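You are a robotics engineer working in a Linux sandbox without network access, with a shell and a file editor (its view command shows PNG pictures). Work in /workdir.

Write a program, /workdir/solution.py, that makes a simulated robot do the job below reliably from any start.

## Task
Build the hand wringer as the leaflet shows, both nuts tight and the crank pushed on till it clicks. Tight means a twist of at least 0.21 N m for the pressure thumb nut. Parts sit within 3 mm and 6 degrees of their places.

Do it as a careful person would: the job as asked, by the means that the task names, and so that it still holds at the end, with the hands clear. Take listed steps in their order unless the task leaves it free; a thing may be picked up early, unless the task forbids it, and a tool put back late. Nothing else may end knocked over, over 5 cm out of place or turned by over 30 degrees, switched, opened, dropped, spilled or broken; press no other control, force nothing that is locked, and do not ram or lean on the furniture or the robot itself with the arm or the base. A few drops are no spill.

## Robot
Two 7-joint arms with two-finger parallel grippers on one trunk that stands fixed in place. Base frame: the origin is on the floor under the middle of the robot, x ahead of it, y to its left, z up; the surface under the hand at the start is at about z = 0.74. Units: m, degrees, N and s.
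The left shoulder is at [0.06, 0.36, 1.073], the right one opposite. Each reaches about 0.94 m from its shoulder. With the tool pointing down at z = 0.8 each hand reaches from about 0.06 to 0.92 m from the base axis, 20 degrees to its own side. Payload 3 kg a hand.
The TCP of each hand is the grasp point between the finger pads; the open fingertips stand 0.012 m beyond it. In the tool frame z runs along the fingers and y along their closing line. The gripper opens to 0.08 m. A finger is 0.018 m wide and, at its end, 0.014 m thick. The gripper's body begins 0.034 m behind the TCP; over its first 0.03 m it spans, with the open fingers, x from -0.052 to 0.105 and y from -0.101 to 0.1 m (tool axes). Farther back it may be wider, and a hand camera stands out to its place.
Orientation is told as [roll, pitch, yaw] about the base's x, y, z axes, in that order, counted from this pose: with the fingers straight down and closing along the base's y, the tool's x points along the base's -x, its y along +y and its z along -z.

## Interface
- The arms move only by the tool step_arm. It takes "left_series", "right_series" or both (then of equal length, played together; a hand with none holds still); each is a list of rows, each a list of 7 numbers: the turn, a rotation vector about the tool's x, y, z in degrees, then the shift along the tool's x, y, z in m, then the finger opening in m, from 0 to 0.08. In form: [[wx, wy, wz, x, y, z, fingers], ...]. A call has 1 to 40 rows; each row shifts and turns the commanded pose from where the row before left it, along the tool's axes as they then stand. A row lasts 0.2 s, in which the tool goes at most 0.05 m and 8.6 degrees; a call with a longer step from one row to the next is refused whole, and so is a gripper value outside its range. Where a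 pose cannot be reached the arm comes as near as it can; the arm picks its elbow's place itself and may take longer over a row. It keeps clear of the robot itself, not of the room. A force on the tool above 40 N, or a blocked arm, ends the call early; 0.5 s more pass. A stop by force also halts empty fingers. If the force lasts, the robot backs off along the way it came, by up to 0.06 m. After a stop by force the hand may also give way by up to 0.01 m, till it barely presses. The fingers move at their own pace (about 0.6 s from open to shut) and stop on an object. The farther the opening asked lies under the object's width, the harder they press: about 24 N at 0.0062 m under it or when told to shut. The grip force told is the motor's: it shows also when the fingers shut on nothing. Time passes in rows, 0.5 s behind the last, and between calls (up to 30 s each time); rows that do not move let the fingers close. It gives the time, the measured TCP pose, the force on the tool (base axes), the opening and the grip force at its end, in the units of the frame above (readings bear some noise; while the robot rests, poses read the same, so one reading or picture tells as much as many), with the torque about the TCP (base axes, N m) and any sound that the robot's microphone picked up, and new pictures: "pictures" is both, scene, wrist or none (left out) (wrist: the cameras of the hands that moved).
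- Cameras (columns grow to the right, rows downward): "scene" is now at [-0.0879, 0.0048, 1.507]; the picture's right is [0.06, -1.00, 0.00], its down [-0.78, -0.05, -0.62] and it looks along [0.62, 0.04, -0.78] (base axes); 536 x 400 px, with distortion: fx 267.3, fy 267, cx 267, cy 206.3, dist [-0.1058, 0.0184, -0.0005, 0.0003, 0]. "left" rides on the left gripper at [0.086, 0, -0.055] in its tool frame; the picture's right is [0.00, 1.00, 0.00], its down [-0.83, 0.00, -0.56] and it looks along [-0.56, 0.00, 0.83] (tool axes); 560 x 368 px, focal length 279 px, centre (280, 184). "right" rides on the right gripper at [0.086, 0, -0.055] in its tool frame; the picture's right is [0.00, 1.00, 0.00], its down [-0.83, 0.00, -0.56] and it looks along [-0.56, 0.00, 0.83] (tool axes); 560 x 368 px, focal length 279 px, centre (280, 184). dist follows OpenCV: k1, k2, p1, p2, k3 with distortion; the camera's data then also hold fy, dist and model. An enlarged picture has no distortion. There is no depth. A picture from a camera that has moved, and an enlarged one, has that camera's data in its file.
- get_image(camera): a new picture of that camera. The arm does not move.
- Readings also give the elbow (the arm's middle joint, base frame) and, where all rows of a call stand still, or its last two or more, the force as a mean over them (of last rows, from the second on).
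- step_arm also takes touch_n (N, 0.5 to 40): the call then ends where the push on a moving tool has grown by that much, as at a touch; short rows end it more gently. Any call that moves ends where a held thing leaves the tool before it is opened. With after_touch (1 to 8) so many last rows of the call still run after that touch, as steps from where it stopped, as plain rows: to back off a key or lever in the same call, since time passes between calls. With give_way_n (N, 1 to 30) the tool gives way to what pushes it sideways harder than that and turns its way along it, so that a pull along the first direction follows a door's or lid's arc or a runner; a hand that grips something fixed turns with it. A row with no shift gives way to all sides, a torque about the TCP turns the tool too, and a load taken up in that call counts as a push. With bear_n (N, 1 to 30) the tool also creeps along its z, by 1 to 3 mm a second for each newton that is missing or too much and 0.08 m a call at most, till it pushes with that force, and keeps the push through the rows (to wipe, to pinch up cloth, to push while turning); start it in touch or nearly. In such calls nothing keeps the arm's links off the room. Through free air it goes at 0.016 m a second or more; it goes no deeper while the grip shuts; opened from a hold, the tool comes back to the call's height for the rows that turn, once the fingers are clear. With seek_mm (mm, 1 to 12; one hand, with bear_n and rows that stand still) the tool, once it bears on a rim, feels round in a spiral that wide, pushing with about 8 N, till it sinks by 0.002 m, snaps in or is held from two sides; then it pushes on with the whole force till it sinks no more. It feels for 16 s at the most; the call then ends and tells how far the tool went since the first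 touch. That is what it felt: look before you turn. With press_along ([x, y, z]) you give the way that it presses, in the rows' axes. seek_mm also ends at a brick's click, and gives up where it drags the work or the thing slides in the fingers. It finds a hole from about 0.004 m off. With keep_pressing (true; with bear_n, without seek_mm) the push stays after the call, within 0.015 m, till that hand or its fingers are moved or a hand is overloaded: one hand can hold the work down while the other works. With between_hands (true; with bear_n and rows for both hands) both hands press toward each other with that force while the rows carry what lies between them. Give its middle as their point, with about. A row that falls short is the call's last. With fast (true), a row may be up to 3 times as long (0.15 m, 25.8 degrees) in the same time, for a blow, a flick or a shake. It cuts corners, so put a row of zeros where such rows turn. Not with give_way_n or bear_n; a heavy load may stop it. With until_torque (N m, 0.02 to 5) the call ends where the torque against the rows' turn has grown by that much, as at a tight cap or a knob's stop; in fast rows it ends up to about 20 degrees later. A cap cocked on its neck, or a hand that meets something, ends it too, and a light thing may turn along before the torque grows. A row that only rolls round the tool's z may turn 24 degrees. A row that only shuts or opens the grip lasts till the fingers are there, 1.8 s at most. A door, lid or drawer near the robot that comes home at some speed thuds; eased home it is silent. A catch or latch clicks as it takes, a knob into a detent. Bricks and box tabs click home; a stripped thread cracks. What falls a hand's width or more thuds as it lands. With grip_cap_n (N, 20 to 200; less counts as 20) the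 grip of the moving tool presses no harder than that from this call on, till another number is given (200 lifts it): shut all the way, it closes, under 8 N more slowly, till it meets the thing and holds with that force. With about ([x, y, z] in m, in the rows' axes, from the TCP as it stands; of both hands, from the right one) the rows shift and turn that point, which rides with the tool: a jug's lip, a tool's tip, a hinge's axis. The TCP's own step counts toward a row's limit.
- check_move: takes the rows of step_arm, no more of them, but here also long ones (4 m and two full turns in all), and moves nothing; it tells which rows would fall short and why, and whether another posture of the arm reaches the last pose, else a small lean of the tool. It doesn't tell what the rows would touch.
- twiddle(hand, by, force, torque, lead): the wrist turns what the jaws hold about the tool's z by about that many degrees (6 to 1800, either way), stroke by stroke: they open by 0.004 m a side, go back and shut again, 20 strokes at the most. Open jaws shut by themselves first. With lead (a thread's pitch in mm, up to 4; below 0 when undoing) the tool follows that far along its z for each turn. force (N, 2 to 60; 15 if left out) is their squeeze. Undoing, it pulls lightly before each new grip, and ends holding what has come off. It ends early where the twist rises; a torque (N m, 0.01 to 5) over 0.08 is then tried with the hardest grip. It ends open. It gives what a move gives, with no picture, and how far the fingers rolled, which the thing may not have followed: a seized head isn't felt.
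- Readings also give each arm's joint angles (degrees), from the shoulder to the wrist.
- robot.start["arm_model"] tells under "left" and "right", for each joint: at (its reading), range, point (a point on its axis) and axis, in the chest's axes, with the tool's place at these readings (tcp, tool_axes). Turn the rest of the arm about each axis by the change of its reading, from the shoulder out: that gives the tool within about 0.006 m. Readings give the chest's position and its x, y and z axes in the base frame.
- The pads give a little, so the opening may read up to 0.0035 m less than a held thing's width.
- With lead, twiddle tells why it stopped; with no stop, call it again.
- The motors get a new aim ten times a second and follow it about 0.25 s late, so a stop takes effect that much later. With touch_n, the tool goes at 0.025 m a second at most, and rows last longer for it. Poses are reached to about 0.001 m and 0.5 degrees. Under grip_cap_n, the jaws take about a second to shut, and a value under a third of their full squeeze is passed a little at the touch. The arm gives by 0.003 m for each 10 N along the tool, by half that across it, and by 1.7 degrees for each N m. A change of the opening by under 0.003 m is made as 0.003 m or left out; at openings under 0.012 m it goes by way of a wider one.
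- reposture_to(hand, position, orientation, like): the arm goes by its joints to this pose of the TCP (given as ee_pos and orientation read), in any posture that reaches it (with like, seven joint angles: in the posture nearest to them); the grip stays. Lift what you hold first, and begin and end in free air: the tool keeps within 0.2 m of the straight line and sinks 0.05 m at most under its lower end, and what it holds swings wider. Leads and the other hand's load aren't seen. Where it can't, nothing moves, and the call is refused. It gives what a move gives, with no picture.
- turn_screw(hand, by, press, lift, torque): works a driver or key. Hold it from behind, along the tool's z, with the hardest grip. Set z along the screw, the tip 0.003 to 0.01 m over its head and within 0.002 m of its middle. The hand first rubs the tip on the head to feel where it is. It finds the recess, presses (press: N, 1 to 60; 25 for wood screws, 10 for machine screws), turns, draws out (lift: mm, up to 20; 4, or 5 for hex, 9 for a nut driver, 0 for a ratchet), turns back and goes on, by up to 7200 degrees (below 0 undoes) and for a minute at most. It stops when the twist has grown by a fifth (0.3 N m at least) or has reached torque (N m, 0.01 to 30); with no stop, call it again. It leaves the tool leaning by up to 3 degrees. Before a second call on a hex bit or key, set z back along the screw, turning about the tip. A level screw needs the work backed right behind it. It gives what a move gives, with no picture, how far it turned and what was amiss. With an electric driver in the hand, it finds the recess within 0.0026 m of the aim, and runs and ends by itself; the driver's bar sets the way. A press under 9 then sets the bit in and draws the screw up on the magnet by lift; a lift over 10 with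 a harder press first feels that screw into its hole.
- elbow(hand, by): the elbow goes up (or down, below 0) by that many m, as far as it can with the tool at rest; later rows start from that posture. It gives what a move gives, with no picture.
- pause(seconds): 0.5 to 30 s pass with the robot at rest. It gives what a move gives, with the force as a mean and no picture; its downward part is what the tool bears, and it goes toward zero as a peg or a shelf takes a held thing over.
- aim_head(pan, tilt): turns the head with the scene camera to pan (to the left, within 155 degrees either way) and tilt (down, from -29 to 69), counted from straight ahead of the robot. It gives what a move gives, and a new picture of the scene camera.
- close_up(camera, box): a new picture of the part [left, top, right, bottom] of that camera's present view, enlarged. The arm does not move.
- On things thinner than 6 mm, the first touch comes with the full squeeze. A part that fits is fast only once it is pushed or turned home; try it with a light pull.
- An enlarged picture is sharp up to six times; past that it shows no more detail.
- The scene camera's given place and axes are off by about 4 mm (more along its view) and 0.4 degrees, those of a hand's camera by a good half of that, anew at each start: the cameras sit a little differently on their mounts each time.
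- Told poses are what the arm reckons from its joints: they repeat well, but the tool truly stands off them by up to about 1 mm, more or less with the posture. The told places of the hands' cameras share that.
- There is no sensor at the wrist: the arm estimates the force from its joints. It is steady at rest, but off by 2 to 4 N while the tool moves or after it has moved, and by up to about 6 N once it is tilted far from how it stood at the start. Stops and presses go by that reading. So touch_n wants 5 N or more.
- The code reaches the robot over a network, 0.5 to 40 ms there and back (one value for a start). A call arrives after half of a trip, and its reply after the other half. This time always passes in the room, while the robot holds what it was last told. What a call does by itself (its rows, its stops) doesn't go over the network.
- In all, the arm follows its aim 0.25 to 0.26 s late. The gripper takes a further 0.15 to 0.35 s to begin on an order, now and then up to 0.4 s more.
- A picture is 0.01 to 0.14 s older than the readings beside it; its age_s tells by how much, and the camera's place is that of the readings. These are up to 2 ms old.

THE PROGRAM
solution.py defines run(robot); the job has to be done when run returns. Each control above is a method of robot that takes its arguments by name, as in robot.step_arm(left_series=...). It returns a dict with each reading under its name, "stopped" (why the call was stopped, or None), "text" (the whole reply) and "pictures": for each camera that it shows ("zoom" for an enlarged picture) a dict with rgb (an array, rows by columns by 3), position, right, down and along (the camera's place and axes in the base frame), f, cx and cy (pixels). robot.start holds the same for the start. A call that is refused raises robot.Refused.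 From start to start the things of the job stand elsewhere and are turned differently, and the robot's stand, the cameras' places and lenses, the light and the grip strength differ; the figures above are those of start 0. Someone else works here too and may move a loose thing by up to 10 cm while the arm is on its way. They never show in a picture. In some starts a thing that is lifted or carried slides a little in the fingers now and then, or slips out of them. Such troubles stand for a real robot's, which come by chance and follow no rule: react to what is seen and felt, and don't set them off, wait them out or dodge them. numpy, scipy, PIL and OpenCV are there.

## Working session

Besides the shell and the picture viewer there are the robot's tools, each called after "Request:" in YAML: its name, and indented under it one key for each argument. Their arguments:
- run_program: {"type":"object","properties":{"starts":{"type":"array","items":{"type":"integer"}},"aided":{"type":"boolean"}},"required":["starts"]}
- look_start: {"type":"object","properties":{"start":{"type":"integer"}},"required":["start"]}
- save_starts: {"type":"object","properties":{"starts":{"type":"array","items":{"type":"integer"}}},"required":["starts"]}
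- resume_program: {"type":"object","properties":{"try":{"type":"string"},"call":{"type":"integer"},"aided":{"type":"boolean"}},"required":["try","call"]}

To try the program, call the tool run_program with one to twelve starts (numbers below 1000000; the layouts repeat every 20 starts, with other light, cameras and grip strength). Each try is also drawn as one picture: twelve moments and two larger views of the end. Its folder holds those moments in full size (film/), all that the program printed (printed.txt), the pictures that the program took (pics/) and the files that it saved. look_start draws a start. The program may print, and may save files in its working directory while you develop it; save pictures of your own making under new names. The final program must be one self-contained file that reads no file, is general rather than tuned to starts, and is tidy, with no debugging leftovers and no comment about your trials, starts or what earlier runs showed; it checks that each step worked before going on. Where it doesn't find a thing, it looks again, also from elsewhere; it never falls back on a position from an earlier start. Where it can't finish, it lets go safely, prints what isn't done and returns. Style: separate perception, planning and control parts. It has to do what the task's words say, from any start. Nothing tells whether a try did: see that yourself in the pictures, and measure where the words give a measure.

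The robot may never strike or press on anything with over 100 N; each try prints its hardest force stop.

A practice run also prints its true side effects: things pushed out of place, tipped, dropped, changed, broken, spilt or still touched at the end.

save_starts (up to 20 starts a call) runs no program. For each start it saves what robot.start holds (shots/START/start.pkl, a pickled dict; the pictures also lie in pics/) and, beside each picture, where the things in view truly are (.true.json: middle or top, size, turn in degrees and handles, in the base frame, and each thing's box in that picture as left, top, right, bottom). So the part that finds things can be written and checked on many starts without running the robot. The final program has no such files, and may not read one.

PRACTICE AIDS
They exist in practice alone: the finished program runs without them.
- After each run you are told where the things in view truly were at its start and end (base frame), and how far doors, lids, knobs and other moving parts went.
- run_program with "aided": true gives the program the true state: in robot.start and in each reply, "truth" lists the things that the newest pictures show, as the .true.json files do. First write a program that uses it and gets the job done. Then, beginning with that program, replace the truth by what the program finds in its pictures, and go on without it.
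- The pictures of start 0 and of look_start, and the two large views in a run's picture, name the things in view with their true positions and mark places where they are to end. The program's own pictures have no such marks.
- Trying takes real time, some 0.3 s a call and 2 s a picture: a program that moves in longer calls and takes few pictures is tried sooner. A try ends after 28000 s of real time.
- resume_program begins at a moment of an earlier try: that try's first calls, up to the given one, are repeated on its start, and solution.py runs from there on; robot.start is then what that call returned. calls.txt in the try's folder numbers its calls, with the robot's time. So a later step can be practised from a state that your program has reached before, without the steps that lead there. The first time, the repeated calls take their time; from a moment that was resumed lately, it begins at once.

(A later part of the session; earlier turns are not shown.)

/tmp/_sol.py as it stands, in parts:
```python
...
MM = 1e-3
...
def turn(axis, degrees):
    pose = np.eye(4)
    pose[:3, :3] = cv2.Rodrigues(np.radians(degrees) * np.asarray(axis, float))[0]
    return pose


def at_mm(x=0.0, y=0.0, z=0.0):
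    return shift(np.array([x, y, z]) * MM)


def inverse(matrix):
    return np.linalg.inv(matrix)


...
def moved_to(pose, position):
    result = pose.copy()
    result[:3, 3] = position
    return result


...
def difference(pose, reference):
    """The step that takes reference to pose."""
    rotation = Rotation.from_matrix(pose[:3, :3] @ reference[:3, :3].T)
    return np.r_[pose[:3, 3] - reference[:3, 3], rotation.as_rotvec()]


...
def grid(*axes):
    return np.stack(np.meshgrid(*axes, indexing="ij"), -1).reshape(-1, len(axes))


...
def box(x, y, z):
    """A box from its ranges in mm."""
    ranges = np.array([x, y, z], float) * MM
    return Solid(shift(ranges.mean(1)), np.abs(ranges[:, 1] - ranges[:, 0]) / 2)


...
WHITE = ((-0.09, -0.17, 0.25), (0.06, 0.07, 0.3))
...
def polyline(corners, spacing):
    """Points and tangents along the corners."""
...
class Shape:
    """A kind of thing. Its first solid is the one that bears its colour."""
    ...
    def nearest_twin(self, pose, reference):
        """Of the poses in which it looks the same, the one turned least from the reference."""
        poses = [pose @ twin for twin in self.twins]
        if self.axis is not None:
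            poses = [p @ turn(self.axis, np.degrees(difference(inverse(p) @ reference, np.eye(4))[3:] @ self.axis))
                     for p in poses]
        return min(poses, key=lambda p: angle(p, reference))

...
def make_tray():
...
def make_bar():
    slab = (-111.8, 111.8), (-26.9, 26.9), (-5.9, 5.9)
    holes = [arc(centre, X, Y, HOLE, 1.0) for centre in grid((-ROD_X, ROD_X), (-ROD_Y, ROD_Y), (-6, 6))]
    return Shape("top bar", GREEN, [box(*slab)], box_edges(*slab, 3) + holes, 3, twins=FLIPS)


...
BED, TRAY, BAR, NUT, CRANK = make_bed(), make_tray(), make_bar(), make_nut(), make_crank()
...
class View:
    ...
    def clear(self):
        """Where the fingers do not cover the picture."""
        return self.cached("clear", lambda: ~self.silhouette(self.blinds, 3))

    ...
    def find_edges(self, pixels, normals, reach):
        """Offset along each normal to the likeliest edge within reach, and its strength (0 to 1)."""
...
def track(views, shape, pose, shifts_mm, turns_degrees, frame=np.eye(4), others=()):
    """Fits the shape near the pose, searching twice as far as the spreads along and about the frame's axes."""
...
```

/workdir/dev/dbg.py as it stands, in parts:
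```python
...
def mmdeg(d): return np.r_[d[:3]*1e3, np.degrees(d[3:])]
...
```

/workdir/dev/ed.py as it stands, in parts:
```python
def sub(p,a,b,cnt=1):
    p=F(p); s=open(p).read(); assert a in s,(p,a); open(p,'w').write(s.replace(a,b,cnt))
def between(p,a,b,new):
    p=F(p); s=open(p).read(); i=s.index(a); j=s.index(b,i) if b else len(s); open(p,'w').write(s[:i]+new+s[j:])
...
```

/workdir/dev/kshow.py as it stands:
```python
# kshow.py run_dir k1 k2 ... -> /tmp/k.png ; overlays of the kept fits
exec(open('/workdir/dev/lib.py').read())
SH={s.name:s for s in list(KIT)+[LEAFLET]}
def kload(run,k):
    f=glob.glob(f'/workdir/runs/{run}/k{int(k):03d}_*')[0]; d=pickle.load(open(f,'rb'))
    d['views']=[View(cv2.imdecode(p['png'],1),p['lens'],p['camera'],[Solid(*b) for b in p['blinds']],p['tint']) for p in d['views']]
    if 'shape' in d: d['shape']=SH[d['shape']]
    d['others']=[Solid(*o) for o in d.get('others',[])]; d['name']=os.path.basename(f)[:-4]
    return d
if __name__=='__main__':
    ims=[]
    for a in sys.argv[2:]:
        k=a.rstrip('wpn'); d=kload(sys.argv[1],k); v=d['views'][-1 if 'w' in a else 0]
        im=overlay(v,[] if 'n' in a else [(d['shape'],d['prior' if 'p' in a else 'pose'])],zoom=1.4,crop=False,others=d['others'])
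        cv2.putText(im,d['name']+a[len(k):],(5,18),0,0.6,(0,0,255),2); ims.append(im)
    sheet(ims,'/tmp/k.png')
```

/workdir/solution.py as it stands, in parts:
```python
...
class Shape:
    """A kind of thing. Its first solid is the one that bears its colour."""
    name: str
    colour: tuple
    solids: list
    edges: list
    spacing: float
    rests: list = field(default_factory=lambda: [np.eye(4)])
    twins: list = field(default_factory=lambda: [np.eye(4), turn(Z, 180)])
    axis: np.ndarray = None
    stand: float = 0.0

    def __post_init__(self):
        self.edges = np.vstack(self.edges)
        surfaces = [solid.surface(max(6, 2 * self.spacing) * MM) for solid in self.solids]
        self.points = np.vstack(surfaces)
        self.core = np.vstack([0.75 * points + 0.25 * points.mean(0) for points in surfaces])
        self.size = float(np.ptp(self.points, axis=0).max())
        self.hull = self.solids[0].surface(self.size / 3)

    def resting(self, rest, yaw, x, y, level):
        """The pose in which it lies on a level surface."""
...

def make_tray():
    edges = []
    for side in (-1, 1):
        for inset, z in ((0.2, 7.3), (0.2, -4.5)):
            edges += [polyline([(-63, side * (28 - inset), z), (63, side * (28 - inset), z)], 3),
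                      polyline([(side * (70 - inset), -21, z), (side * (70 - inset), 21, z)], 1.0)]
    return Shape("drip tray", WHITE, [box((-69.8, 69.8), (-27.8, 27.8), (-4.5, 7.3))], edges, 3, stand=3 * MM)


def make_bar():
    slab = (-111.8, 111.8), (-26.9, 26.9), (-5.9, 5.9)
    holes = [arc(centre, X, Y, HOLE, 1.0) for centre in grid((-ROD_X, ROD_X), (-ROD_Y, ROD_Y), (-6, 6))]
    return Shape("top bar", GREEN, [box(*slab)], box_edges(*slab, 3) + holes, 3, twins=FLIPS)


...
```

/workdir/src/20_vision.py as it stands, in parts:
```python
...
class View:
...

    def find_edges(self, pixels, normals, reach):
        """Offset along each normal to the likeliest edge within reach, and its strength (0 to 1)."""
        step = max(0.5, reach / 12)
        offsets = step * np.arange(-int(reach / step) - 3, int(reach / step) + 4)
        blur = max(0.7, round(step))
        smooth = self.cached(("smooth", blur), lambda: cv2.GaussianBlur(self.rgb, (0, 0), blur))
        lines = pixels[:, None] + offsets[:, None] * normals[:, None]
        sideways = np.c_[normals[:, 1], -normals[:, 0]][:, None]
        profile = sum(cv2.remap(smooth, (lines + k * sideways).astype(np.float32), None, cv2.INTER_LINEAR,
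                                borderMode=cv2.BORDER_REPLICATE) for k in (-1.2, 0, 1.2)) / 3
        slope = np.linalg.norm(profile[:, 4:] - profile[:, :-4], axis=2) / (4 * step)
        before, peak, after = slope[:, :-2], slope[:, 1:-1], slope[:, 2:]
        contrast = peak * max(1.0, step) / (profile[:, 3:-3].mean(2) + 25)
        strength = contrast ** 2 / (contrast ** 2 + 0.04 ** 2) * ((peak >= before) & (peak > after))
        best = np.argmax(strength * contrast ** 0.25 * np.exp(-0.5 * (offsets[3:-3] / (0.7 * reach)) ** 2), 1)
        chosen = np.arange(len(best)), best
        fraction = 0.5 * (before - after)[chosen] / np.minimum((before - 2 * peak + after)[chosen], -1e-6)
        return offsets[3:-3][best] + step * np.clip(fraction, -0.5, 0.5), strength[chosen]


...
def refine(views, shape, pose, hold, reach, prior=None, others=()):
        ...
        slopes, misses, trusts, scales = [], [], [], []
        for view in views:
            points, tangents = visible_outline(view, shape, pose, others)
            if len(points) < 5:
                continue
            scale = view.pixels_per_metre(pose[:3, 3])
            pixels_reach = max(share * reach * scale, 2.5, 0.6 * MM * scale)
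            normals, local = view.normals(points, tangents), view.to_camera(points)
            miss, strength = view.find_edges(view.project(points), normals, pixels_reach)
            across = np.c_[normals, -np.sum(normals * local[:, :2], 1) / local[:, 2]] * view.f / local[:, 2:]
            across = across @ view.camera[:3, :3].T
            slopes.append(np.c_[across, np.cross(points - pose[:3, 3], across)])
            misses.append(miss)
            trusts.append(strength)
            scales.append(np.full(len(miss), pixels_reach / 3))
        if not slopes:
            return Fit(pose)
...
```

View /tmp/k.png

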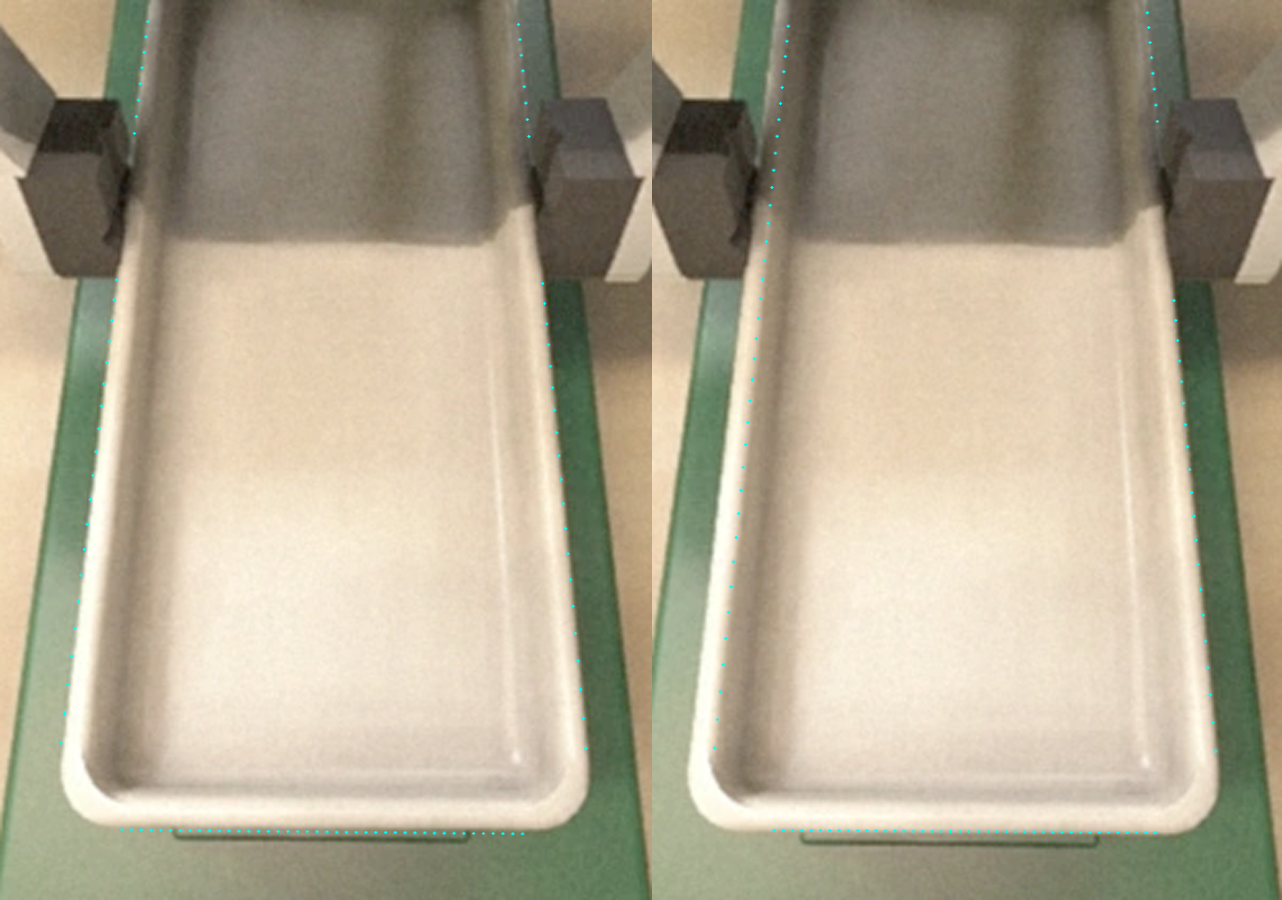

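```bash
cd /workdir; cat > /tmp/t2.py <<'E'
exec(open('/workdir/dev/kshow.py').read().split("if __name__")[0])
def tray(lines):
    edges = []
    for side in (-1, 1):
        for inset, z in lines:
            edges += [polyline([(-63, side * (28 - inset), z), (63, side * (28 - inset), z)], 3),
                      polyline([(side * (70 - inset), -21, z), (side * (70 - inset), 21, z)], 1.0)]
    return Shape("drip tray", WHITE, [box((-69.8, 69.8), (-27.8, 27.8), (-4.5, 7.3))], edges, 3, stand=3 * MM)
V={'old':TRAY,'i2.6':tray([(.2,7.3),(.2,-4.5),(2.6,7.3)]),'i3':tray([(.2,7.3),(.2,-4.5),(3,7.3)])}
res={k:[] for k in V}; names=[]
for f in sorted(glob.glob('runs/02[3-8]_*/k*measure_hold_dritr*')):
    run=f.split('/')[1]; k=f.split('/k')[1][:3]; d=kload(run,k)
    if tuple(d['spreads'][0])!=(4,1.3,4): continue
    names.append(run+' '+k)
    for n,s in V.items():
        fit=track(d['views'],s,d['prior'],*d['spreads'],d['frame'])
        res[n].append(np.r_[fit.support,mmdeg(difference(inverse(d['frame'])@fit.pose,inverse(d['frame'])@d['prior']))])
for n in V:
    r=res[n]=np.array(res[n]); print(n,'median',np.median(r,0),'mad',np.median(abs(r-np.median(r,0)),0),'min s',np.sort(r[:,0])[:5])
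for i,nm in enumerate(names):
    if any(abs(res[n][i,2])>.7 or abs(res[n][i,3])>2 or abs(res[n][i,1])>2 for n in V): print(nm,*[res[n][i] for n in V])
E
timeout 550 python /tmp/t2.py
```

```text
old median [ 0.95 -0.02  0.   -0.05  0.02 -0.3   0.02] mad [0.03 0.14 0.08 0.3  0.05 0.22 0.09] min s [0.57 0.76 0.78 0.79 0.8 ]
i2.6 median [ 0.77 -0.14  0.01  0.04  0.01 -0.24 -0.01] mad [0.04 0.13 0.09 0.31 0.04 0.23 0.1 ] min s [0.58 0.59 0.6  0.63 0.63]
i3 median [ 0.74  0.04  0.   -0.27  0.03 -0.38 -0.01] mad [0.06 0.15 0.09 0.29 0.04 0.26 0.11] min s [0.54 0.55 0.56 0.57 0.58]
025_start65 043 [ 0.92 -0.22 -0.09  0.33 -0.08  0.14 -0.2 ] [ 0.75 -0.22 -0.11  0.34 -0.14  0.07 -0.24] [ 0.72 -1.36  2.94  8.41 -0.06  0.36 -0.25]
025_start70 038 [ 0.57 -2.8   0.75 -0.37 -0.06  4.18  0.31] [ 0.6  -5.2   2.5  10.44 -0.03 -1.28  0.28] [ 0.54 -6.87  2.75  7.21 -0.07 -1.03  0.32]
025_start70 050 [ 0.93 -1.37  0.05  3.21  0.18 -3.2   0.  ] [ 0.75 -1.3  -0.04  3.25  0.04 -3.32 -0.04] [ 0.68 -1.1  -0.17  2.31  0.06 -4.32  0.27]
025_start71 038 [ 0.88  0.09  0.13  0.23 -0.02  0.31  0.12] [ 0.68  0.27 -0.16 -0.53 -0.01  0.6   0.06] [ 0.61 -0.34  1.    2.78  0.01  0.49  0.07]
025_start72 036 [ 0.93  0.13  0.28  0.02 -0.06 -0.15  0.09] [ 0.82  0.1   0.26  0.04 -0.12 -0.09  0.06] [ 0.75 -0.36  1.5   3.38 -0.03 -0.13  0.13]
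028_start85 044 [ 0.88 -1.01 -0.08  3.69  0.08 -2.41 -0.41] [ 0.77 -0.54  1.08  0.15 -0.01 -2.05 -0.38] [ 0.72 -0.91 -0.16  3.66  0.1  -2.13 -0.39]
028_start86 043 [ 0.91 -1.15 -1.03  4.49  0.02 -1.31  0.09] [ 0.73 -0.76  0.1   0.8  -0.06 -0.95  0.11] [ 0.73 -0.54  0.21  0.51 -0.02 -0.88  0.25]
028_start91 047 [ 0.84 -1.49  1.34  4.69 -0.01 -3.33  0.03] [ 0.59 -1.45  1.41  4.93  0.03 -3.12 -0.04] [ 0.63 -1.86  1.55  5.18  0.16 -2.85 -0.05]
028_start91 049 [ 0.98  0.56 -1.05 -3.45  0.07 -0.85 -0.03] [ 0.69  0.12  0.13 -0.12  0.16 -0.7  -0.06] [ 0.69  0.08  0.26  0.19  0.25 -0.6  -0.1 ]
028_start92 036 [ 0.87  0.25  0.81 -0.99 -0.03 -0.58 -0.01] [ 0.78  0.34  0.63 -1.35 -0.17 -1.08  0.1 ] [ 0.59  0.09 -0.46  0.72  0.05 -3.57 -0.12]
028_start92 040 [ 0.83  0.3   0.79 -0.87 -0.08 -1.18  0.35] [ 0.69  0.37  0.66 -1.11 -0.2  -1.47  0.39] [ 0.56 -0.27  1.21  4.83 -0.01  5.22  0.24]
```

```bash
cd /workdir; cat > /tmp/t3.py <<'E'
exec(open('/workdir/dev/kshow.py').read().split("if __name__")[0])
P=[np.eye(4)]+[at_mm(3*s,0,1.5)@turn(Y,-1.2*s) for s in(-1,1)]+[at_mm(0,2.5*s,1.5)@turn(X,3*s) for s in(-1,1)]
for f in sorted(glob.glob('runs/02[3-8]_*/k*seated_dritr*')):
    run=f.split('/')[1]; k=f.split('/k')[1][:3]; d=kload(run,k); bed=d['bed']
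    ideal=TRAY.nearest_twin(d['prior'],d['pose']); frame=moved_to(bed,ideal[:3,3])
    fits=[track(d['views'],TRAY,frame@p@inverse(frame)@ideal,(1.2,1.2,3),(1,1,1),bed,d['others']) for p in P]
    b=int(np.argmax([x.support for x in fits]))
    off=lambda x: mmdeg(difference(inverse(bed)@x.pose,inverse(bed)@ideal))
    print(run[:3],run[-2:],k,np.array([x.support for x in fits]),off(fits[0]), off(fits[b]) if np.abs(off(fits[b])-off(fits[0])).max()>.4 else '')
E
timeout 550 python /tmp/t3.py
```

```text
023 54 040 [0.9  0.68 0.7  0.9  0.82] [-0.04 -0.48  0.18 -0.29  0.13 -0.07] 
023 55 047 [0.89 0.76 0.58 0.87 0.86] [-0.82  0.04  0.22  0.16 -0.01 -0.33] 
023 56 040 [0.8  0.57 0.49 0.79 0.81] [-0.05 -0.47 -0.34 -0.49  0.09  0.53] [ 0.07  1.2  -0.29  1.27  0.28 -0.  ]
023 58 040 [0.87 0.72 0.58 0.87 0.82] [-0.28  0.16  0.22  0.19  0.05 -0.01] 
023 59 043 [0.84 0.66 0.64 0.74 0.78] [ 0.75  1.24 -0.06 -1.41  0.07  0.03] 
023 60 040 [0.78 0.65 0.58 0.72 0.78] [-0.21 -0.65  0.2   0.35 -0.19 -0.14] 
023 63 040 [0.76 0.75 0.59 0.77 0.74] [-0.11  1.02  0.37  0.45 -0.05  0.18] [-0.12 -1.34  0.34  0.29 -0.08  0.27]
025 61 040 [0.85 0.69 0.65 0.82 0.84] [0.77 0.4  0.41 0.15 0.05 0.18] 
025 62 044 [0.9  0.66 0.68 0.9  0.83] [ 0.11 -0.74 -0.13 -0.27  0.1  -0.05] 
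025 64 065 [0.78 0.58 0.63 0.73 0.78] [ 0.59  0.31  0.23 -0.37  0.1  -0.35] 
025 65 049 [0.86 0.87 0.66 0.88 0.76] [-0.62 -0.06  0.15  0.11  0.13 -0.09] [-0.5  -1.37  0.15 -1.61  0.28  0.21]
025 68 050 [0.87 0.77 0.65 0.84 0.83] [-0.86  0.44  0.21  0.39 -0.    0.02] 
025 69 041 [0.86 0.78 0.63 0.85 0.77] [-0.73 -0.9   0.15 -1.3  -0.22  0.04] 
025 70 053 [0.87 0.7  0.66 0.87 0.86] [-0.01  0.13  0.33  0.02  0.04  0.58] [ 0.02 -1.51  0.4  -1.51  0.07  0.51]
025 71 043 [0.82 0.78 0.52 0.77 0.91] [-0.78  2.09 -3.61 -0.94 -0.08 -0.38] [-0.73  3.31 -3.57  0.78 -0.03 -0.35]
025 71 045 [0.93 0.89 0.69 0.87 0.84] [-1.07  0.33  0.29  0.08  0.01  0.1 ] 
025 72 042 [0.93 0.72 0.69 0.87 0.93] [-0.15  0.69  0.01  0.22 -0.04 -0.26] 
027 74 040 [0.79 0.5  0.62 0.72 0.79] [ 0.39  0.63  0.54 -0.22  0.18 -0.05] 
027 75 040 [0.89 0.61 0.54 0.84 0.85] [-0.17  0.39  0.32  0.24 -0.07 -0.2 ] 
027 76 043 [0.86 0.67 0.63 0.86 0.84] [-0.96 -0.62 -0.39 -0.44  0.02  0.12] 
027 77 041 [0.88 0.62 0.62 0.88 0.87] [-0.87 -0.45 -0.15 -0.32 -0.09  0.11] 
027 78 043 [0.87 0.75 0.56 0.86 0.83] [-0.97  0.11  0.19  0.09  0.13 -0.2 ] 
027 79 045 [0.9  0.61 0.86 0.89 0.81] [ 1.04 -0.51  0.25  0.25 -0.15 -0.19] 
027 80 040 [0.87 0.87 0.54 0.87 0.71] [-0.63 -1.29 -0.07 -1.41  0.1   0.03] 
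027 81 047 [0.82 0.53 0.77 0.83 0.77] [ 0.31  0.63 -1.44 -1.    0.17  0.04] [ 1.29 -1.78  0.26 -1.79  0.14  0.02]
027 82 042 [0.88 0.68 0.58 0.88 0.87] [ 0.23 -0.11 -0.5  -0.4   0.14 -0.02] 
027 83 040 [0.85 0.81 0.7  0.87 0.84] [-0.53  0.03  0.2   0.26  0.01 -0.19] [-0.82 -1.83  0.46 -1.68 -0.44 -0.57]
028 84 047 [0.84 0.47 0.71 0.78 0.8 ] [ 0.61  0.29 -0.01 -0.41  0.1  -0.11] 
028 85 049 [0.88 0.9  0.62 0.88 0.82] [-0.84 -1.43  0.03 -1.64  0.14  0.01] [-1.84  0.87 -1.61 -1.06  0.26  0.18]
028 86 048 [0.8  0.5  0.75 0.63 0.69] [ 0.91 -0.33  0.14  0.65 -1.27  0.44] 
028 87 043 [0.83 0.74 0.54 0.84 0.78] [-0.69 -1.01  0.21 -1.21 -0.08 -0.52] 
028 88 040 [0.87 0.78 0.57 0.87 0.83] [-0.88  0.23 -0.25 -1.33  0.24  0.21] 
028 89 041 [0.93 0.73 0.63 0.93 0.86] [ 0.88 -1.11 -0.67 -0.52  0.11  0.14] 
028 90 045 [0.86 0.64 0.71 0.9  0.79] [ 0.69 -0.11  0.48  0.25 -0.02 -0.2 ] [ 0.74 -1.76  0.57 -1.74  0.11  0.02]
028 91 052 [0.83 0.79 0.64 0.84 0.82] [-0.94  0.32  0.17 -0.33 -0.03 -0.38] [-1.2  -1.43  0.49 -1.99 -0.41 -0.86]
028 92 046 [0.87 0.67 0.63 0.79 0.86] [ 0.6   0.48  0.32  0.21 -0.07  0.09] 
028 93 043 [0.89 0.65 0.61 0.81 0.8 ] [-1.2   0.4   0.22  0.27 -0.07  0.14] 
```

```bash
cd /workdir; grep -n "def take" -A32 src/50_control.py | cut -c1-150; cat > /tmp/t4.py <<'E'
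exec(open('/workdir/dev/kshow.py').read().split("if __name__")[0])
_refine=refine; ALL=[]
def refine(*a,**k):
    f=_refine(*a,**k); ALL.append(f); return f
for f in sorted(glob.glob('runs/02[3-8]_*/k*measure_hold_dritr*')):
    run=f.split('/')[1]; k=f.split('/k')[1][:3]; d=kload(run,k)
    if tuple(d['spreads'][0])!=(4,1.3,4): continue
    off=lambda p: mmdeg(difference(inverse(d['frame'])@p,inverse(d['frame'])@d['prior']))[[0,1,2,4]]
    out=[]
    for sy in (1.3,1.0):
        ALL.clear(); fit=track(d['views'],TRAY,d['prior'],(4,sy,4),d['spreads'][1],d['frame'])
        out.append((fit,list(ALL)))
    if any(abs(off(p)[1])>.6 or abs(off(p)[2])>2 for p in [d['pose']]+[x.pose for o in out for x in o[1] if x.support>o[0].support-.06]):
        print(run[:3],run[-2:],k,'run',off(d['pose']))
        for fit,al in out: print('    ',' | '.join(f"{'*' if x is fit else ''}{x.support:.2f} {off(x.pose).round(1)}" for x in al))
E
timeout 550 python /tmp/t4.py
```

```text
267:    def take(self, stance, thing):
268-        """Lowers the open hand round the thing and grips it."""
269-        hand, tool = stance.hand, stance.tool
270-        touched = self.creep(hand, backed_off(tool, 0.015), 5 * MM, start=backed_off(tool, 0.05))
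271-        touched = touched or self.creep(hand, tool, 3 * MM, start=backed_off(tool, 0.015))
272-        if touched and distance(self.arms.pose(hand), tool) > 3 * MM:
273-            self.scene.bumps.append(tool)
274-            raise Trouble(f"the fingers met something on the way to the {thing.shape.name}")
275-        self.arms.grip(hand, 0.0)
276-        if abs(self.arms.width(hand) - stance.grasp.width + MM) > 3 * MM:
277-            self.arms.grip(hand, stance.opening)
278-            self.scene.mistakes.append(replace(thing))
279-            raise Trouble(f"the fingers did not close on the {thing.shape.name}")
280-        miss = difference(inverse(tool) @ self.arms.pose(hand), np.eye(4))
281-        gripped = stance.grasp.pose @ nudged(np.eye(4), miss * [1, 0, 1, 0, 1, 0])
282-        self.hold = Hold(hand, thing, gripped, gripped, self.arms.width(hand), thing.pose)
283-
284-    def shove(self, hand, start, end, thing):
285-        """Lowers the shut fingers behind the thing and pushes it along the table."""
286-        self.arms.opening[hand] = 0.0
287-        self.travel(hand, raised(start, 0.04))
288-        if self.creep(hand, start, 4 * MM) or self.creep(hand, end, 4 * MM, 12):
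289-            self.scene.bumps.append(start)
290-        way, length = unit((end - start)[:3, 3]), np.linalg.norm((self.arms.pose(hand) - start)[:2, 3])
291-        thing.pose = shift(max(0.0, length - RUN_UP) * way) @ thing.pose
292-        self.glide(hand, shift(-min(length, RUN_UP) * way) @ self.arms.pose(hand), pace=0.3)
293-        self.rise(hand, 0.05)
294-
295-    def let_go(self, opening):
296-        hold, self.hold = self.hold, None
297-        self.arms.grip(hold.hand, opening)
298-
299-    def rise(self, hand, length):
023 59 038 run [ 0.05  0.07  0.36 -0.24]
     *0.84 [ 0.   0.1  0.4 -0.2] | 0.82 [-0.4  1.   3.1  0.2] | 0.82 [-0.4  1.   3.1  0.1]
     *0.84 [ 0.   0.1  0.4 -0.2] | 0.77 [-0.2  0.2  2.4 -2.8] | 0.78 [-0.1 -0.3  1.2 -0.9]
025 62 039 run [ 0.03  0.15  0.1  -0.81]
     *0.84 [-0.   0.2  0.1 -0.8] | 0.87 [-0.5 -0.9  3.5 -1. ] | 0.85 [-0.6 -0.7  4.2  0. ]
     *0.84 [-0.   0.2  0.1 -0.8] | 0.79 [-0.7 -0.4  5.  -1. ] | 0.69 [-0.7  0.1  4.9  1.1]
025 62 041 run [-0.18 -0.13 -0.4  -0.23]
     *0.95 [-0.2 -0.1 -0.4 -0.2] | 0.90 [-0.7 -1.2  2.9 -0.5] | 0.90 [-0.7 -1.2  2.9 -0.5]
     *0.95 [-0.2 -0.1 -0.4 -0.2] | 0.95 [-0.2 -0.1 -0.4 -0.2] | 0.84 [-0.5 -0.3  1.9  2.7]
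025 64 060 run [-0.1   0.15  0.41 -0.91]
     *0.88 [-0.1  0.1  0.3 -1. ] | 0.70 [-0.9 -1.3  7.3  5.6] | 0.83 [-0.5 -0.8  3.  -1.8]
     *0.88 [-0.1  0.1  0.4 -1. ] | 0.88 [-0.1  0.2  0.4 -0.9] | 0.88 [-0.1  0.1  0.4 -0.9]
025 65 043 run [-0.21 -0.09  0.32  0.14]
     *0.92 [-0.2 -0.1  0.3  0.1] | 0.70 [-0.8  1.7  7.3  7. ] | 0.88 [-0.7  1.2  3.7  0.1]
     *0.92 [-0.2 -0.1  0.3  0.1] | 0.89 [-2.2 -0.1 -0.2  0.2] | 0.92 [-0.2 -0.1  0.3  0.1]
025 69 036 run [ 0.06 -0.03  0.41 -0.55]
     *0.95 [ 0.1 -0.   0.4 -0.6] | 0.90 [-0.5  1.2  4.1 -0.5] | 0.90 [-0.5  1.2  4.1 -0.4]
     *0.95 [ 0.1 -0.   0.4 -0.6] | 0.95 [ 0.1 -0.   0.4 -0.6] | 0.95 [ 0.1 -0.   0.4 -0.5]
025 70 038 run [-2.96  0.65  0.5   4.14]
     0.14 [-1.   0.6 -0.3  0.3] | *0.57 [-2.8  0.8 -0.4  4.2] | 0.53 [-7.1  3.2  7.8 -2.6]
     0.14 [-1.1  0.5 -0.1  0.5] | 0.58 [-3.1  0.2  1.2  4.2] | *0.58 [-3.   0.3  0.9  4.1]
025 70 048 run [ 0.14 -0.01 -0.66 -0.77]
     *0.85 [ 0.1 -0.  -0.7 -0.8] | 0.80 [-1.1 -0.3  6.4 -1. ] | 0.81 [-1.  -0.2  6.1 -1.5]
     *0.85 [ 0.1 -0.  -0.7 -0.8] | 0.80 [-1.1 -0.3  6.4 -1. ] | 0.80 [-1.1 -0.3  6.4 -1. ]
025 70 050 run [-1.54 -0.22  4.13 -1.92]
     0.58 [-0.9  0.2  0.6  1.3] | 0.77 [-1.5  0.   5.9  4.6] | *0.93 [-1.4  0.   3.2 -3.2]
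     0.58 [-0.9  0.2  0.6  1.3] | 0.77 [-1.5  0.   5.9  4.6] | *0.89 [-1.5 -0.2  4.1 -1.9]
025 71 037 run [ 0.15 -0.06 -0.07 -0.26]
     *0.80 [ 0.2 -0.1 -0.1 -0.2] | 0.82 [-2.4  0.9  2.2  0.2] | 0.82 [-2.4  0.9  2.3  0.2]
     *0.80 [ 0.2 -0.1 -0.1 -0.3] | 0.70 [-2.3 -0.1  1.6 -4.5] | 0.55 [-3.6 -0.1  1.4 -4.7]
025 71 038 run [0.09 0.13 0.23 0.32]
     *0.88 [0.1 0.1 0.2 0.3] | 0.87 [-0.3  1.   2.8  0.5] | 0.87 [-0.3  1.   2.8  0.5]
     *0.88 [0.1 0.1 0.2 0.3] | 0.70 [-0.2 -0.   2.6 -4. ] | 0.71 [-0.2 -0.   2.6 -4. ]
025 72 036 run [ 0.13  0.28  0.02 -0.15]
     *0.93 [ 0.1  0.3  0.  -0.2] | 0.89 [-2.9  1.5  2.8 -0. ] | 0.89 [-0.4  1.5  3.5  0. ]
     *0.93 [ 0.1  0.3  0.  -0.1] | 0.91 [-2.3  0.3 -0.6 -0.1] | 0.91 [-2.3  0.3 -0.6 -0.1]
025 72 037 run [-0.01  0.04 -0.2   0.19]
     *0.87 [-0.1  0.  -0.1  0.3] | 0.83 [-1.3  0.   6.9 -1.1] | 0.83 [-1.3  0.   6.8 -1.2]
     *0.87 [-0.1  0.  -0.1  0.3] | 0.83 [-1.3  0.   6.9 -1.1] | 0.83 [-1.3  0.   6.9 -1.2]
027 79 039 run [ 0.37  0.21 -0.12  0.08]
     *0.83 [ 0.4  0.2 -0.1  0.1] | 0.77 [0.1 1.2 2.6 0.2] | 0.77 [0.1 1.2 2.7 0.3]
     *0.83 [ 0.4  0.2 -0.1  0.1] | 0.83 [ 0.4  0.2 -0.1  0.1] | 0.83 [ 0.4  0.2 -0.1  0.1]
027 79 040 run [ 0.28  0.02 -0.21  0.2 ]
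     *0.78 [ 0.3  0.  -0.2  0.2] | 0.76 [-0.1  1.2  3.  -0.5] | 0.77 [-0.   1.1  2.7  0.1]
     *0.78 [ 0.3  0.  -0.2  0.2] | 0.79 [-0.3 -0.1  6.3 -0.5] | 0.69 [ 0.2 -0.3  4.1 -4.1]
027 81 042 run [-0.15  0.02  0.13 -0.58]
     *0.84 [-0.2  0.   0.2 -0.5] | 0.82 [-0.6  1.   3.  -0.1] | 0.75 [-0.7  0.7  3.7 -1. ]
     *0.84 [-0.2  0.   0.2 -0.5] | 0.69 [-0.2 -0.   2.8 -5.1] | 0.69 [-0.2 -0.   2.8 -5.1]
027 82 037 run [-0.11  0.13  0.37 -0.6 ]
     *0.87 [-0.1  0.1  0.4 -0.6] | 0.89 [-0.6 -1.   3.5 -0.8] | 0.89 [-0.6 -1.   3.5 -0.9]
     *0.87 [-0.1  0.1  0.4 -0.6] | 0.74 [-0.4  0.5  3.5 -3.7] | 0.83 [-0.9 -0.2  5.8 -2. ]
027 83 034 run [-0.34 -0.05 -0.13 -0.07]
     *0.95 [-0.3 -0.1 -0.2 -0.1] | 0.90 [-0.8 -1.5  3.7 -0. ] | 0.90 [-0.8 -1.5  3.7 -0. ]
     *0.95 [-0.3 -0.1 -0.2 -0.1] | 0.95 [-0.3 -0.1 -0.2 -0.1] | 0.95 [-0.3 -0.1 -0.2 -0.1]
028 85 043 run [ 0.   -0.18  0.35 -0.27]
     *0.89 [ 0.  -0.2  0.3 -0.3] | 0.88 [-0.5  1.   3.9 -0.2] | 0.88 [-0.5  1.   3.8 -0.2]
     *0.89 [ 0.  -0.2  0.3 -0.3] | 0.89 [ 0.  -0.2  0.3 -0.3] | 0.89 [ 0.  -0.2  0.3 -0.3]
028 85 044 run [-1.02 -0.08  3.71 -2.41]
     *0.88 [-1.  -0.1  3.7 -2.4] | 0.76 [-1.   0.6  5.5 -5. ] | 0.86 [-1.6  1.2  7.9 -2.3]
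     *0.88 [-1.  -0.1  3.7 -2.4] | 0.88 [-1.  -0.1  3.7 -2.4] | 0.88 [-1.  -0.1  3.7 -2.4]
028 86 043 run [-0.6   0.12  0.93 -1.03]
     0.88 [-0.6  0.1  0.9 -1. ] | 0.91 [-1.1 -1.   4.5 -1.3] | *0.91 [-1.1 -1.   4.5 -1.3]
     *0.88 [-0.6  0.1  0.9 -1. ] | 0.68 [-0.7  0.   4.3 -6.1] | 0.77 [-0.7 -0.5  2.8 -3.2]
028 86 045 run [-1.03 -1.23  3.47 -0.8 ]
     0.84 [ 0.3 -0.   0.  -0.6] | 0.90 [-1.  -1.2  3.4 -0.8] | *0.94 [-0.5 -0.  -0.2 -0.6]
     0.84 [ 0.3 -0.   0.  -0.6] | 0.84 [ 0.3 -0.   0.  -0.6] | *0.94 [-0.5 -0.  -0.2 -0.6]
028 89 036 run [-0.15 -0.    0.23 -0.71]
     *0.90 [-0.1 -0.   0.2 -0.7] | 0.89 [-0.8 -1.2  3.7 -1. ] | 0.89 [-0.8 -1.2  3.7 -1. ]
     *0.90 [-0.1 -0.   0.2 -0.7] | 0.74 [-0.2 -0.3  2.7  4.7] | 0.86 [-0.3  0.2  0.9  0.1]
028 90 039 run [ 0.28 -0.01 -0.9  -1.13]
     *0.82 [ 0.3  0.  -0.9 -1.3] | 0.72 [ 0.2 -0.2  1.8  6. ] | 0.78 [-0.2 -0.9  3.4 -3.4]
     *0.82 [ 0.3  0.  -0.9 -1.3] | 0.72 [ 0.2 -0.2  1.8  6. ] | 0.78 [-0.2 -0.9  3.4 -3.4]
028 90 040 run [ 0.39  0.06 -1.01 -0.87]
     *0.76 [ 0.4  0.1 -1.  -0.8] | 0.76 [-0.6 -0.4  5.6 -1.1] | 0.75 [-0.7 -0.3  5.9 -1.7]
     *0.76 [ 0.4  0.1 -1.  -0.8] | 0.76 [-0.6 -0.4  5.6 -1.1] | 0.74 [-0.7 -0.3  5.9 -1.8]
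028 91 047 run [-1.52  1.36  4.76 -3.23]
     0.57 [ 0.5  0.3  2.2 -3.2] | *0.84 [-1.5  1.3  4.7 -3.3] | 0.84 [-1.5  1.3  4.7 -3.3]
     0.58 [ 0.5  0.3  2.2 -3.3] | 0.80 [-1.1  0.3  1.7 -3.3] | *0.80 [-1.1  0.3  1.7 -3.3]
028 91 049 run [ 0.56 -1.05 -3.44 -0.85]
     0.94 [ 0.1  0.1 -0.1 -0.7] | 0.98 [ 0.6 -1.  -3.5 -0.9] | *0.98 [ 0.6 -1.  -3.5 -0.9]
     *0.94 [ 0.1  0.1 -0.1 -0.7] | 0.94 [ 0.1  0.1 -0.1 -0.7] | 0.94 [ 0.1  0.1 -0.1 -0.7]
028 92 036 run [ 0.28  0.77 -1.11 -0.74]
     *0.87 [ 0.3  0.8 -1.  -0.6] | 0.75 [0.2 0.5 1.3 5.1] | 0.73 [-0.   0.9  2.7  4.9]
     *0.87 [ 0.3  0.8 -1.  -0.6] | 0.77 [-0.   0.9  1.   2. ] | 0.85 [-0.4 -0.6  2.8 -0.7]
028 92 040 run [ 0.31  0.8  -0.8  -1.12]
     *0.83 [ 0.3  0.8 -0.9 -1.2] | 0.73 [-0.   0.7  3.2  4.6] | 0.73 [-0.1  0.8  3.9  4.8]
     *0.84 [ 0.3  0.8 -0.8 -1.1] | 0.82 [-0.3 -0.5  2.9 -1.3] | 0.76 [-0.6 -0.1  4.5  0.6]
028 92 041 run [ 0.45 -0.09 -0.43 -0.41]
     *0.83 [ 0.4 -0.1 -0.4 -0.4] | 0.83 [-0.   0.9  2.5 -0.2] | 0.83 [-0.   0.9  2.5 -0.2]
     *0.83 [ 0.4 -0.1 -0.4 -0.4] | 0.81 [ 0.3 -0.4  0.5 -1. ] | 0.72 [ 0.2 -0.2  2.7 -5.4]
028 92 043 run [ 0.24  0.05 -1.14 -0.86]
     *0.89 [ 0.2  0.1 -1.1 -0.9] | 0.78 [-0.  -0.2  3.   5.6] | 0.86 [ 0.   0.7  0.5 -2.4]
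     *0.89 [ 0.2  0.1 -1.1 -0.9] | 0.78 [-0.  -0.2  3.   5.6] | 0.89 [ 0.2  0.1 -1.1 -0.9]
```

```bash
cd /workdir; rm -rf /tmp/src_before_pol; cp -r src /tmp/src_before_pol; cat dev/ed.py; cat > /tmp/e1.py <<'E'
exec(open('/workdir/dev/ed.py').read())
sub(10,'''    """A kind of thing. Its first solid is the one that bears its colour."""''','''    """A kind of thing. Its first solid is the one that bears its colour.

    The edges of a pale one run anticlockwise round it, and the picture darkens outward across them.
    """''')
sub(10,'''    stand: float = 0.0

''','''    stand: float = 0.0
    pale: bool = False

''')
between(10,'def make_tray():','def make_bar():','''def make_tray():
    edges = []
    for side, z in grid((-1, 1), (7.3, -4.5)):
        edges += [polyline([(side * 63, side * 27.8, z), (-side * 63, side * 27.8, z)], 3),
                  polyline([(side * 69.8, -side * 21, z), (side * 69.8, side * 21, z)], 1.0)]
    body = box((-69.8, 69.8), (-27.8, 27.8), (-4.5, 7.3))
    return Shape("drip tray", WHITE, [body], edges, 3, stand=3 * MM, pale=True)


''')
sub(20,'''    def find_edges(self, pixels, normals, reach):''','''    def find_edges(self, pixels, normals, reach, darkening):''')
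sub(20,'''        slope = np.linalg.norm(profile[:, 4:] - profile[:, :-4], axis=2) / (4 * step)
''','''        change = profile[:, 4:] - profile[:, :-4]
        slope = np.linalg.norm(change, axis=2) / (4 * step)
''')
sub(20,'''        best = np.argmax(strength * contrast''','''        if darkening:
            strength *= np.where(change[:, 1:-1, 2] < 0, 1, 0.4)
        best = np.argmax(strength * contrast''')
sub(20,'normals, pixels_reach)','normals, pixels_reach, shape.pale)')
E
python /tmp/e1.py; diff -r /tmp/src_before_pol src; grep -n "find_edges" src/*.py
```

```text
def sub(p,a,b,cnt=1):
    p=F(p); s=open(p).read(); assert a in s,(p,a); open(p,'w').write(s.replace(a,b,cnt))
def between(p,a,b,new):
    p=F(p); s=open(p).read(); i=s.index(a); j=s.index(b,i) if b else len(s); open(p,'w').write(s[:i]+new+s[j:])
def F(p):
    import glob
    return glob.glob(f'/workdir/src/{p:02d}_*')[0] if isinstance(p,int) else p
diff -r /tmp/src_before_pol/10_models.py src/10_models.py
53c53,56
<     """A kind of thing. Its first solid is the one that bears its colour."""
---
>     """A kind of thing. Its first solid is the one that bears its colour.
> 
>     The edges of a pale one run anticlockwise round it, and the picture darkens outward across them.
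>     """
62a66
>     pale: bool = False
173,177c177,181
<     for side in (-1, 1):
<         for inset, z in ((0.2, 7.3), (0.2, -4.5)):
<             edges += [polyline([(-63, side * (28 - inset), z), (63, side * (28 - inset), z)], 3),
<                       polyline([(side * (70 - inset), -21, z), (side * (70 - inset), 21, z)], 1.0)]
<     return Shape("drip tray", WHITE, [box((-69.8, 69.8), (-27.8, 27.8), (-4.5, 7.3))], edges, 3, stand=3 * MM)
---
>     for side, z in grid((-1, 1), (7.3, -4.5)):
>         edges += [polyline([(side * 63, side * 27.8, z), (-side * 63, side * 27.8, z)], 3),
>                   polyline([(side * 69.8, -side * 21, z), (side * 69.8, side * 21, z)], 1.0)]
>     body = box((-69.8, 69.8), (-27.8, 27.8), (-4.5, 7.3))
>     return Shape("drip tray", WHITE, [body], edges, 3, stand=3 * MM, pale=True)
diff -r /tmp/src_before_pol/20_vision.py src/20_vision.py
127c127
<     def find_edges(self, pixels, normals, reach):
---
>     def find_edges(self, pixels, normals, reach, darkening):
137c137,138
<         slope = np.linalg.norm(profile[:, 4:] - profile[:, :-4], axis=2) / (4 * step)
---
>         change = profile[:, 4:] - profile[:, :-4]
>         slope = np.linalg.norm(change, axis=2) / (4 * step)
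140a142,143
>         if darkening:
>             strength *= np.where(change[:, 1:-1, 2] < 0, 1, 0.4)
237c240
<             miss, strength = view.find_edges(view.project(points), normals, pixels_reach)
---
>             miss, strength = view.find_edges(view.project(points), normals, pixels_reach, shape.pale)
src/20_vision.py:127:    def find_edges(self, pixels, normals, reach, darkening):
src/20_vision.py:240:            miss, strength = view.find_edges(view.project(points), normals, pixels_reach, shape.pale)
```

```bash
cd /workdir; cat > /tmp/t5.py <<'E'
exec(open('/workdir/dev/kshow.py').read().split("if __name__")[0])
_refine=refine; ALL=[]
def refine(*a,**k):
    f=_refine(*a,**k); ALL.append(f); return f
S=[];M=[]
for f in sorted(glob.glob('runs/02[3-8]_*/k*measure_hold_dritr*')):
    run=f.split('/')[1]; k=f.split('/k')[1][:3]; d=kload(run,k)
    if tuple(d['spreads'][0])!=(4,1.3,4): continue
    off=lambda p: mmdeg(difference(inverse(d['frame'])@p,inverse(d['frame'])@d['prior']))[[0,1,2,4]]
    ALL.clear(); fit=track(d['views'],TRAY,d['prior'],*d['spreads'],d['frame']); S.append(fit.support)
    riv=[x.support for x in ALL if np.abs(off(x.pose)-off(fit.pose))[:3].max()>1.5]
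    M.append(fit.support-max(riv,default=0))
    if abs(off(fit.pose)[1])>.5 or abs(off(fit.pose)[2])>1.5 or M[-1]<.05 or fit.support<.7:
        print(run[:3],run[-2:],k,' | '.join(f"{'*' if x is fit else ''}{x.support:.2f} {off(x.pose).round(1)}" for x in ALL))
print(np.sort(S)[:12],np.median(S),np.sort(M)[:12])
E
timeout 280 python /tmp/t5.py & timeout 280 python /tmp/t3.py > /tmp/t3.out; wait; cat /tmp/t3.out
```

```text
023 59 038 *0.70 [-0.2 -0.5  1.9 -0. ] | 0.62 [-0.6  0.4  4.7  0.4] | 0.62 [-0.6  0.4  4.7  0.4]
025 61 035 *0.57 [-0.2 -0.3  1.2  0.9] | 0.56 [-0.6 -0.2  4.9 -4.9] | 0.53 [-0.6 -0.4  4.2 -4. ]
025 70 038 0.08 [-1.   0.6 -0.3  0.3] | *0.57 [-3.   0.3  0.7  4.2] | 0.21 [-4.9  0.5 -1.2  0.3]
025 70 048 *0.64 [-0.1  0.4  0.5 -0.4] | 0.53 [-0.6 -0.2  4.  -3.5] | 0.51 [-1.2 -0.3  6.4 -0.9]
025 70 050 *0.93 [-1.4  0.   3.2 -3.2] | 0.93 [-1.4  0.   3.2 -3.2] | 0.89 [-1.5 -0.2  4.1 -1.9]
025 71 038 *0.60 [0.1 0.1 0.2 0.3] | 0.57 [-0.3  1.   2.8  0.5] | 0.55 [-0.4  0.7  3.  -0.8]
025 72 037 *0.72 [-0.4 -0.3  1.5 -0.4] | 0.52 [-1.1  0.4  5.6 -2.4] | 0.58 [-0.6 -0.2  3.7 -4.3]
027 79 040 *0.65 [ 0.1 -0.4  1.4 -0.2] | 0.65 [ 0.1 -0.2  1.8 -0.7] | 0.65 [ 0.1 -0.2  1.9 -0.8]
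027 81 042 *0.69 [-0.4 -0.5  1.7 -0.4] | 0.61 [-0.8  0.5  4.5 -0.1] | 0.61 [-0.8  0.5  4.5 -0.1]
028 85 044 0.62 [-0.7  0.6  1.6 -2.3] | *0.71 [-1.6  1.   7.6 -2.6] | 0.71 [-1.5  1.   7.5 -2.7]
028 90 040 *0.63 [ 0.1  0.3  0.6 -1.3] | 0.47 [-0.7 -0.4  5.6 -1. ] | 0.49 [-0.1 -0.   3.5 -4.4]
028 91 046 *0.66 [ 0.1  0.2 -0.  -0.2] | 0.48 [-2.8  0.4 -1.6 -1.5] | 0.42 [-4.2  1.2  1.9  0.3]
028 91 047 0.34 [ 0.5  0.3  2.2 -3.2] | 0.62 [-1.8  0.8  6.4 -2.5] | *0.62 [-1.8  0.8  6.4 -2.5]
028 91 049 0.79 [ 0.1  0.1 -0.1 -0.7] | 0.97 [ 0.6 -1.  -3.4 -0.9] | *0.97 [ 0.6 -1.  -3.5 -0.9]
028 92 036 *0.77 [ 0.1  0.7 -0.   0.6] | 0.69 [-0.1  1.1  3.   5. ] | 0.69 [-0.1  1.1  3.   5. ]
028 92 040 *0.74 [0.1 0.7 0.6 0.5] | 0.67 [-0.2  0.9  4.3  5. ] | 0.74 [0.1 0.7 0.6 0.5]
028 92 041 *0.69 [ 0.2 -0.6  1.1 -0.4] | 0.65 [-0.3  0.4  4.2 -0.1] | 0.65 [-0.3  0.4  4.2 -0.1]
[0.57 0.57 0.6  0.62 0.63 0.64 0.65 0.66 0.69 0.69 0.7  0.71] 0.9107409499600571 [0.01 0.03 0.05 0.05 0.06 0.07 0.07 0.07 0.08 0.08 0.09 0.09]
023 54 040 [0.9  0.59 0.61 0.9  0.9 ] [-0.04 -0.48  0.18 -0.3   0.13 -0.07] 
023 55 047 [0.89 0.62 0.57 0.73 0.77] [-0.82  0.04  0.22  0.16 -0.01 -0.32] 
023 56 040 [0.78 0.47 0.48 0.78 0.77] [-0.06 -0.48 -0.34 -0.49  0.08  0.52] 
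023 58 040 [0.87 0.6  0.56 0.87 0.87] [-0.28  0.17  0.22  0.19  0.05 -0.01] 
023 59 043 [0.78 0.45 0.46 0.76 0.63] [ 0.65 -0.43  0.05  0.16 -0.09 -0.07] 
023 60 040 [0.78 0.45 0.39 0.77 0.77] [-0.21 -0.64  0.2   0.35 -0.19 -0.14] 
023 63 040 [0.73 0.46 0.48 0.79 0.63] [-0.1  -1.21  0.4   0.37 -0.02  0.2 ] [ 0.72 -2.3  -0.36 -0.05  0.11 -0.05]
025 61 040 [0.85 0.54 0.56 0.85 0.74] [0.77 0.41 0.41 0.13 0.05 0.17] 
025 62 044 [0.89 0.65 0.57 0.89 0.89] [ 0.11 -0.74 -0.13 -0.27  0.1  -0.05] 
025 64 065 [0.78 0.49 0.48 0.78 0.78] [ 0.59  0.3   0.23 -0.37  0.1  -0.35] 
025 65 049 [0.83 0.51 0.52 0.83 0.68] [-0.64  0.04  0.14  0.06  0.11 -0.08] 
025 68 050 [0.87 0.59 0.62 0.87 0.74] [-0.86  0.44  0.21  0.39 -0.    0.03] 
025 69 041 [0.79 0.56 0.48 0.68 0.79] [-0.64  0.57  0.07  0.14 -0.02  0.23] 
025 70 053 [0.87 0.57 0.55 0.87 0.87] [-0.01  0.19  0.33 -0.04  0.04  0.55] 
025 71 043 [0.83 0.72 0.47 0.67 0.78] [-1.51  0.47 -1.67  0.05 -0.02 -0.35] 
025 71 045 [0.93 0.73 0.68 0.78 0.93] [-1.08  0.33  0.29  0.08 -0.01  0.11] 
025 72 042 [0.93 0.61 0.6  0.93 0.93] [-0.15  0.69  0.01  0.22 -0.04 -0.26] 
027 74 040 [0.79 0.45 0.51 0.64 0.79] [ 0.39  0.62  0.54 -0.21  0.17 -0.05] 
027 75 040 [0.89 0.57 0.56 0.89 0.89] [-0.17  0.39  0.32  0.24 -0.07 -0.21] 
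027 76 043 [0.86 0.53 0.55 0.86 0.86] [-0.96 -0.64 -0.39 -0.45  0.02  0.12] 
027 77 041 [0.87 0.5  0.52 0.87 0.87] [-0.87 -0.47 -0.16 -0.32 -0.09  0.12] 
027 78 043 [0.87 0.75 0.54 0.87 0.74] [-0.98  0.12  0.19  0.07  0.11 -0.18] 
027 79 045 [0.83 0.46 0.66 0.83 0.67] [ 1.05 -0.42  0.24  0.22 -0.15 -0.17] 
027 80 040 [0.74 0.58 0.38 0.68 0.74] [-0.73 -0.12  0.14  0.44 -0.13 -0.41] 
027 81 047 [0.78 0.43 0.48 0.78 0.64] [ 1.24 -0.32  0.35  0.34  0.06  0.  ] 
027 82 042 [0.81 0.61 0.49 0.81 0.81] [ 0.24 -0.2  -0.51 -0.37  0.15 -0.02] 
027 83 040 [0.86 0.76 0.54 0.86 0.73] [-0.56  0.3   0.21 -0.02 -0.04 -0.03] 
028 84 047 [0.81 0.49 0.57 0.81 0.8 ] [ 0.59  0.21 -0.04 -0.42  0.07 -0.08] 
028 85 049 [0.78 0.59 0.44 0.68 0.6 ] [-0.87 -0.22  0.26  0.38  0.05 -0.11] 
028 86 048 [0.62 0.42 0.77 0.62 0.65] [ 1.25 -0.34  0.5  -0.44 -0.64  0.34] [ 1.42  0.54  1.8  -0.38 -1.54  0.37]
028 87 043 [0.85 0.55 0.54 0.85 0.85] [-0.69  0.65  0.27  0.34 -0.1  -0.35] 
028 88 040 [0.89 0.61 0.58 0.77 0.89] [-0.99  0.85  0.09  0.31 -0.06 -0.24] 
028 89 041 [0.93 0.61 0.64 0.93 0.77] [ 0.88 -1.11 -0.67 -0.52  0.11  0.14] 
028 90 045 [0.8  0.5  0.56 0.8  0.67] [ 0.68 -0.02  0.46  0.23 -0.05 -0.22] 
028 91 052 [0.83 0.72 0.55 0.82 0.82] [-0.94  0.33  0.17 -0.34 -0.03 -0.37] 
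028 92 046 [0.87 0.46 0.54 0.86 0.87] [ 0.6   0.48  0.32  0.21 -0.07  0.09] 
028 93 043 [0.89 0.58 0.55 0.89 0.73] [-1.2   0.4   0.22  0.27 -0.07  0.14] 
```

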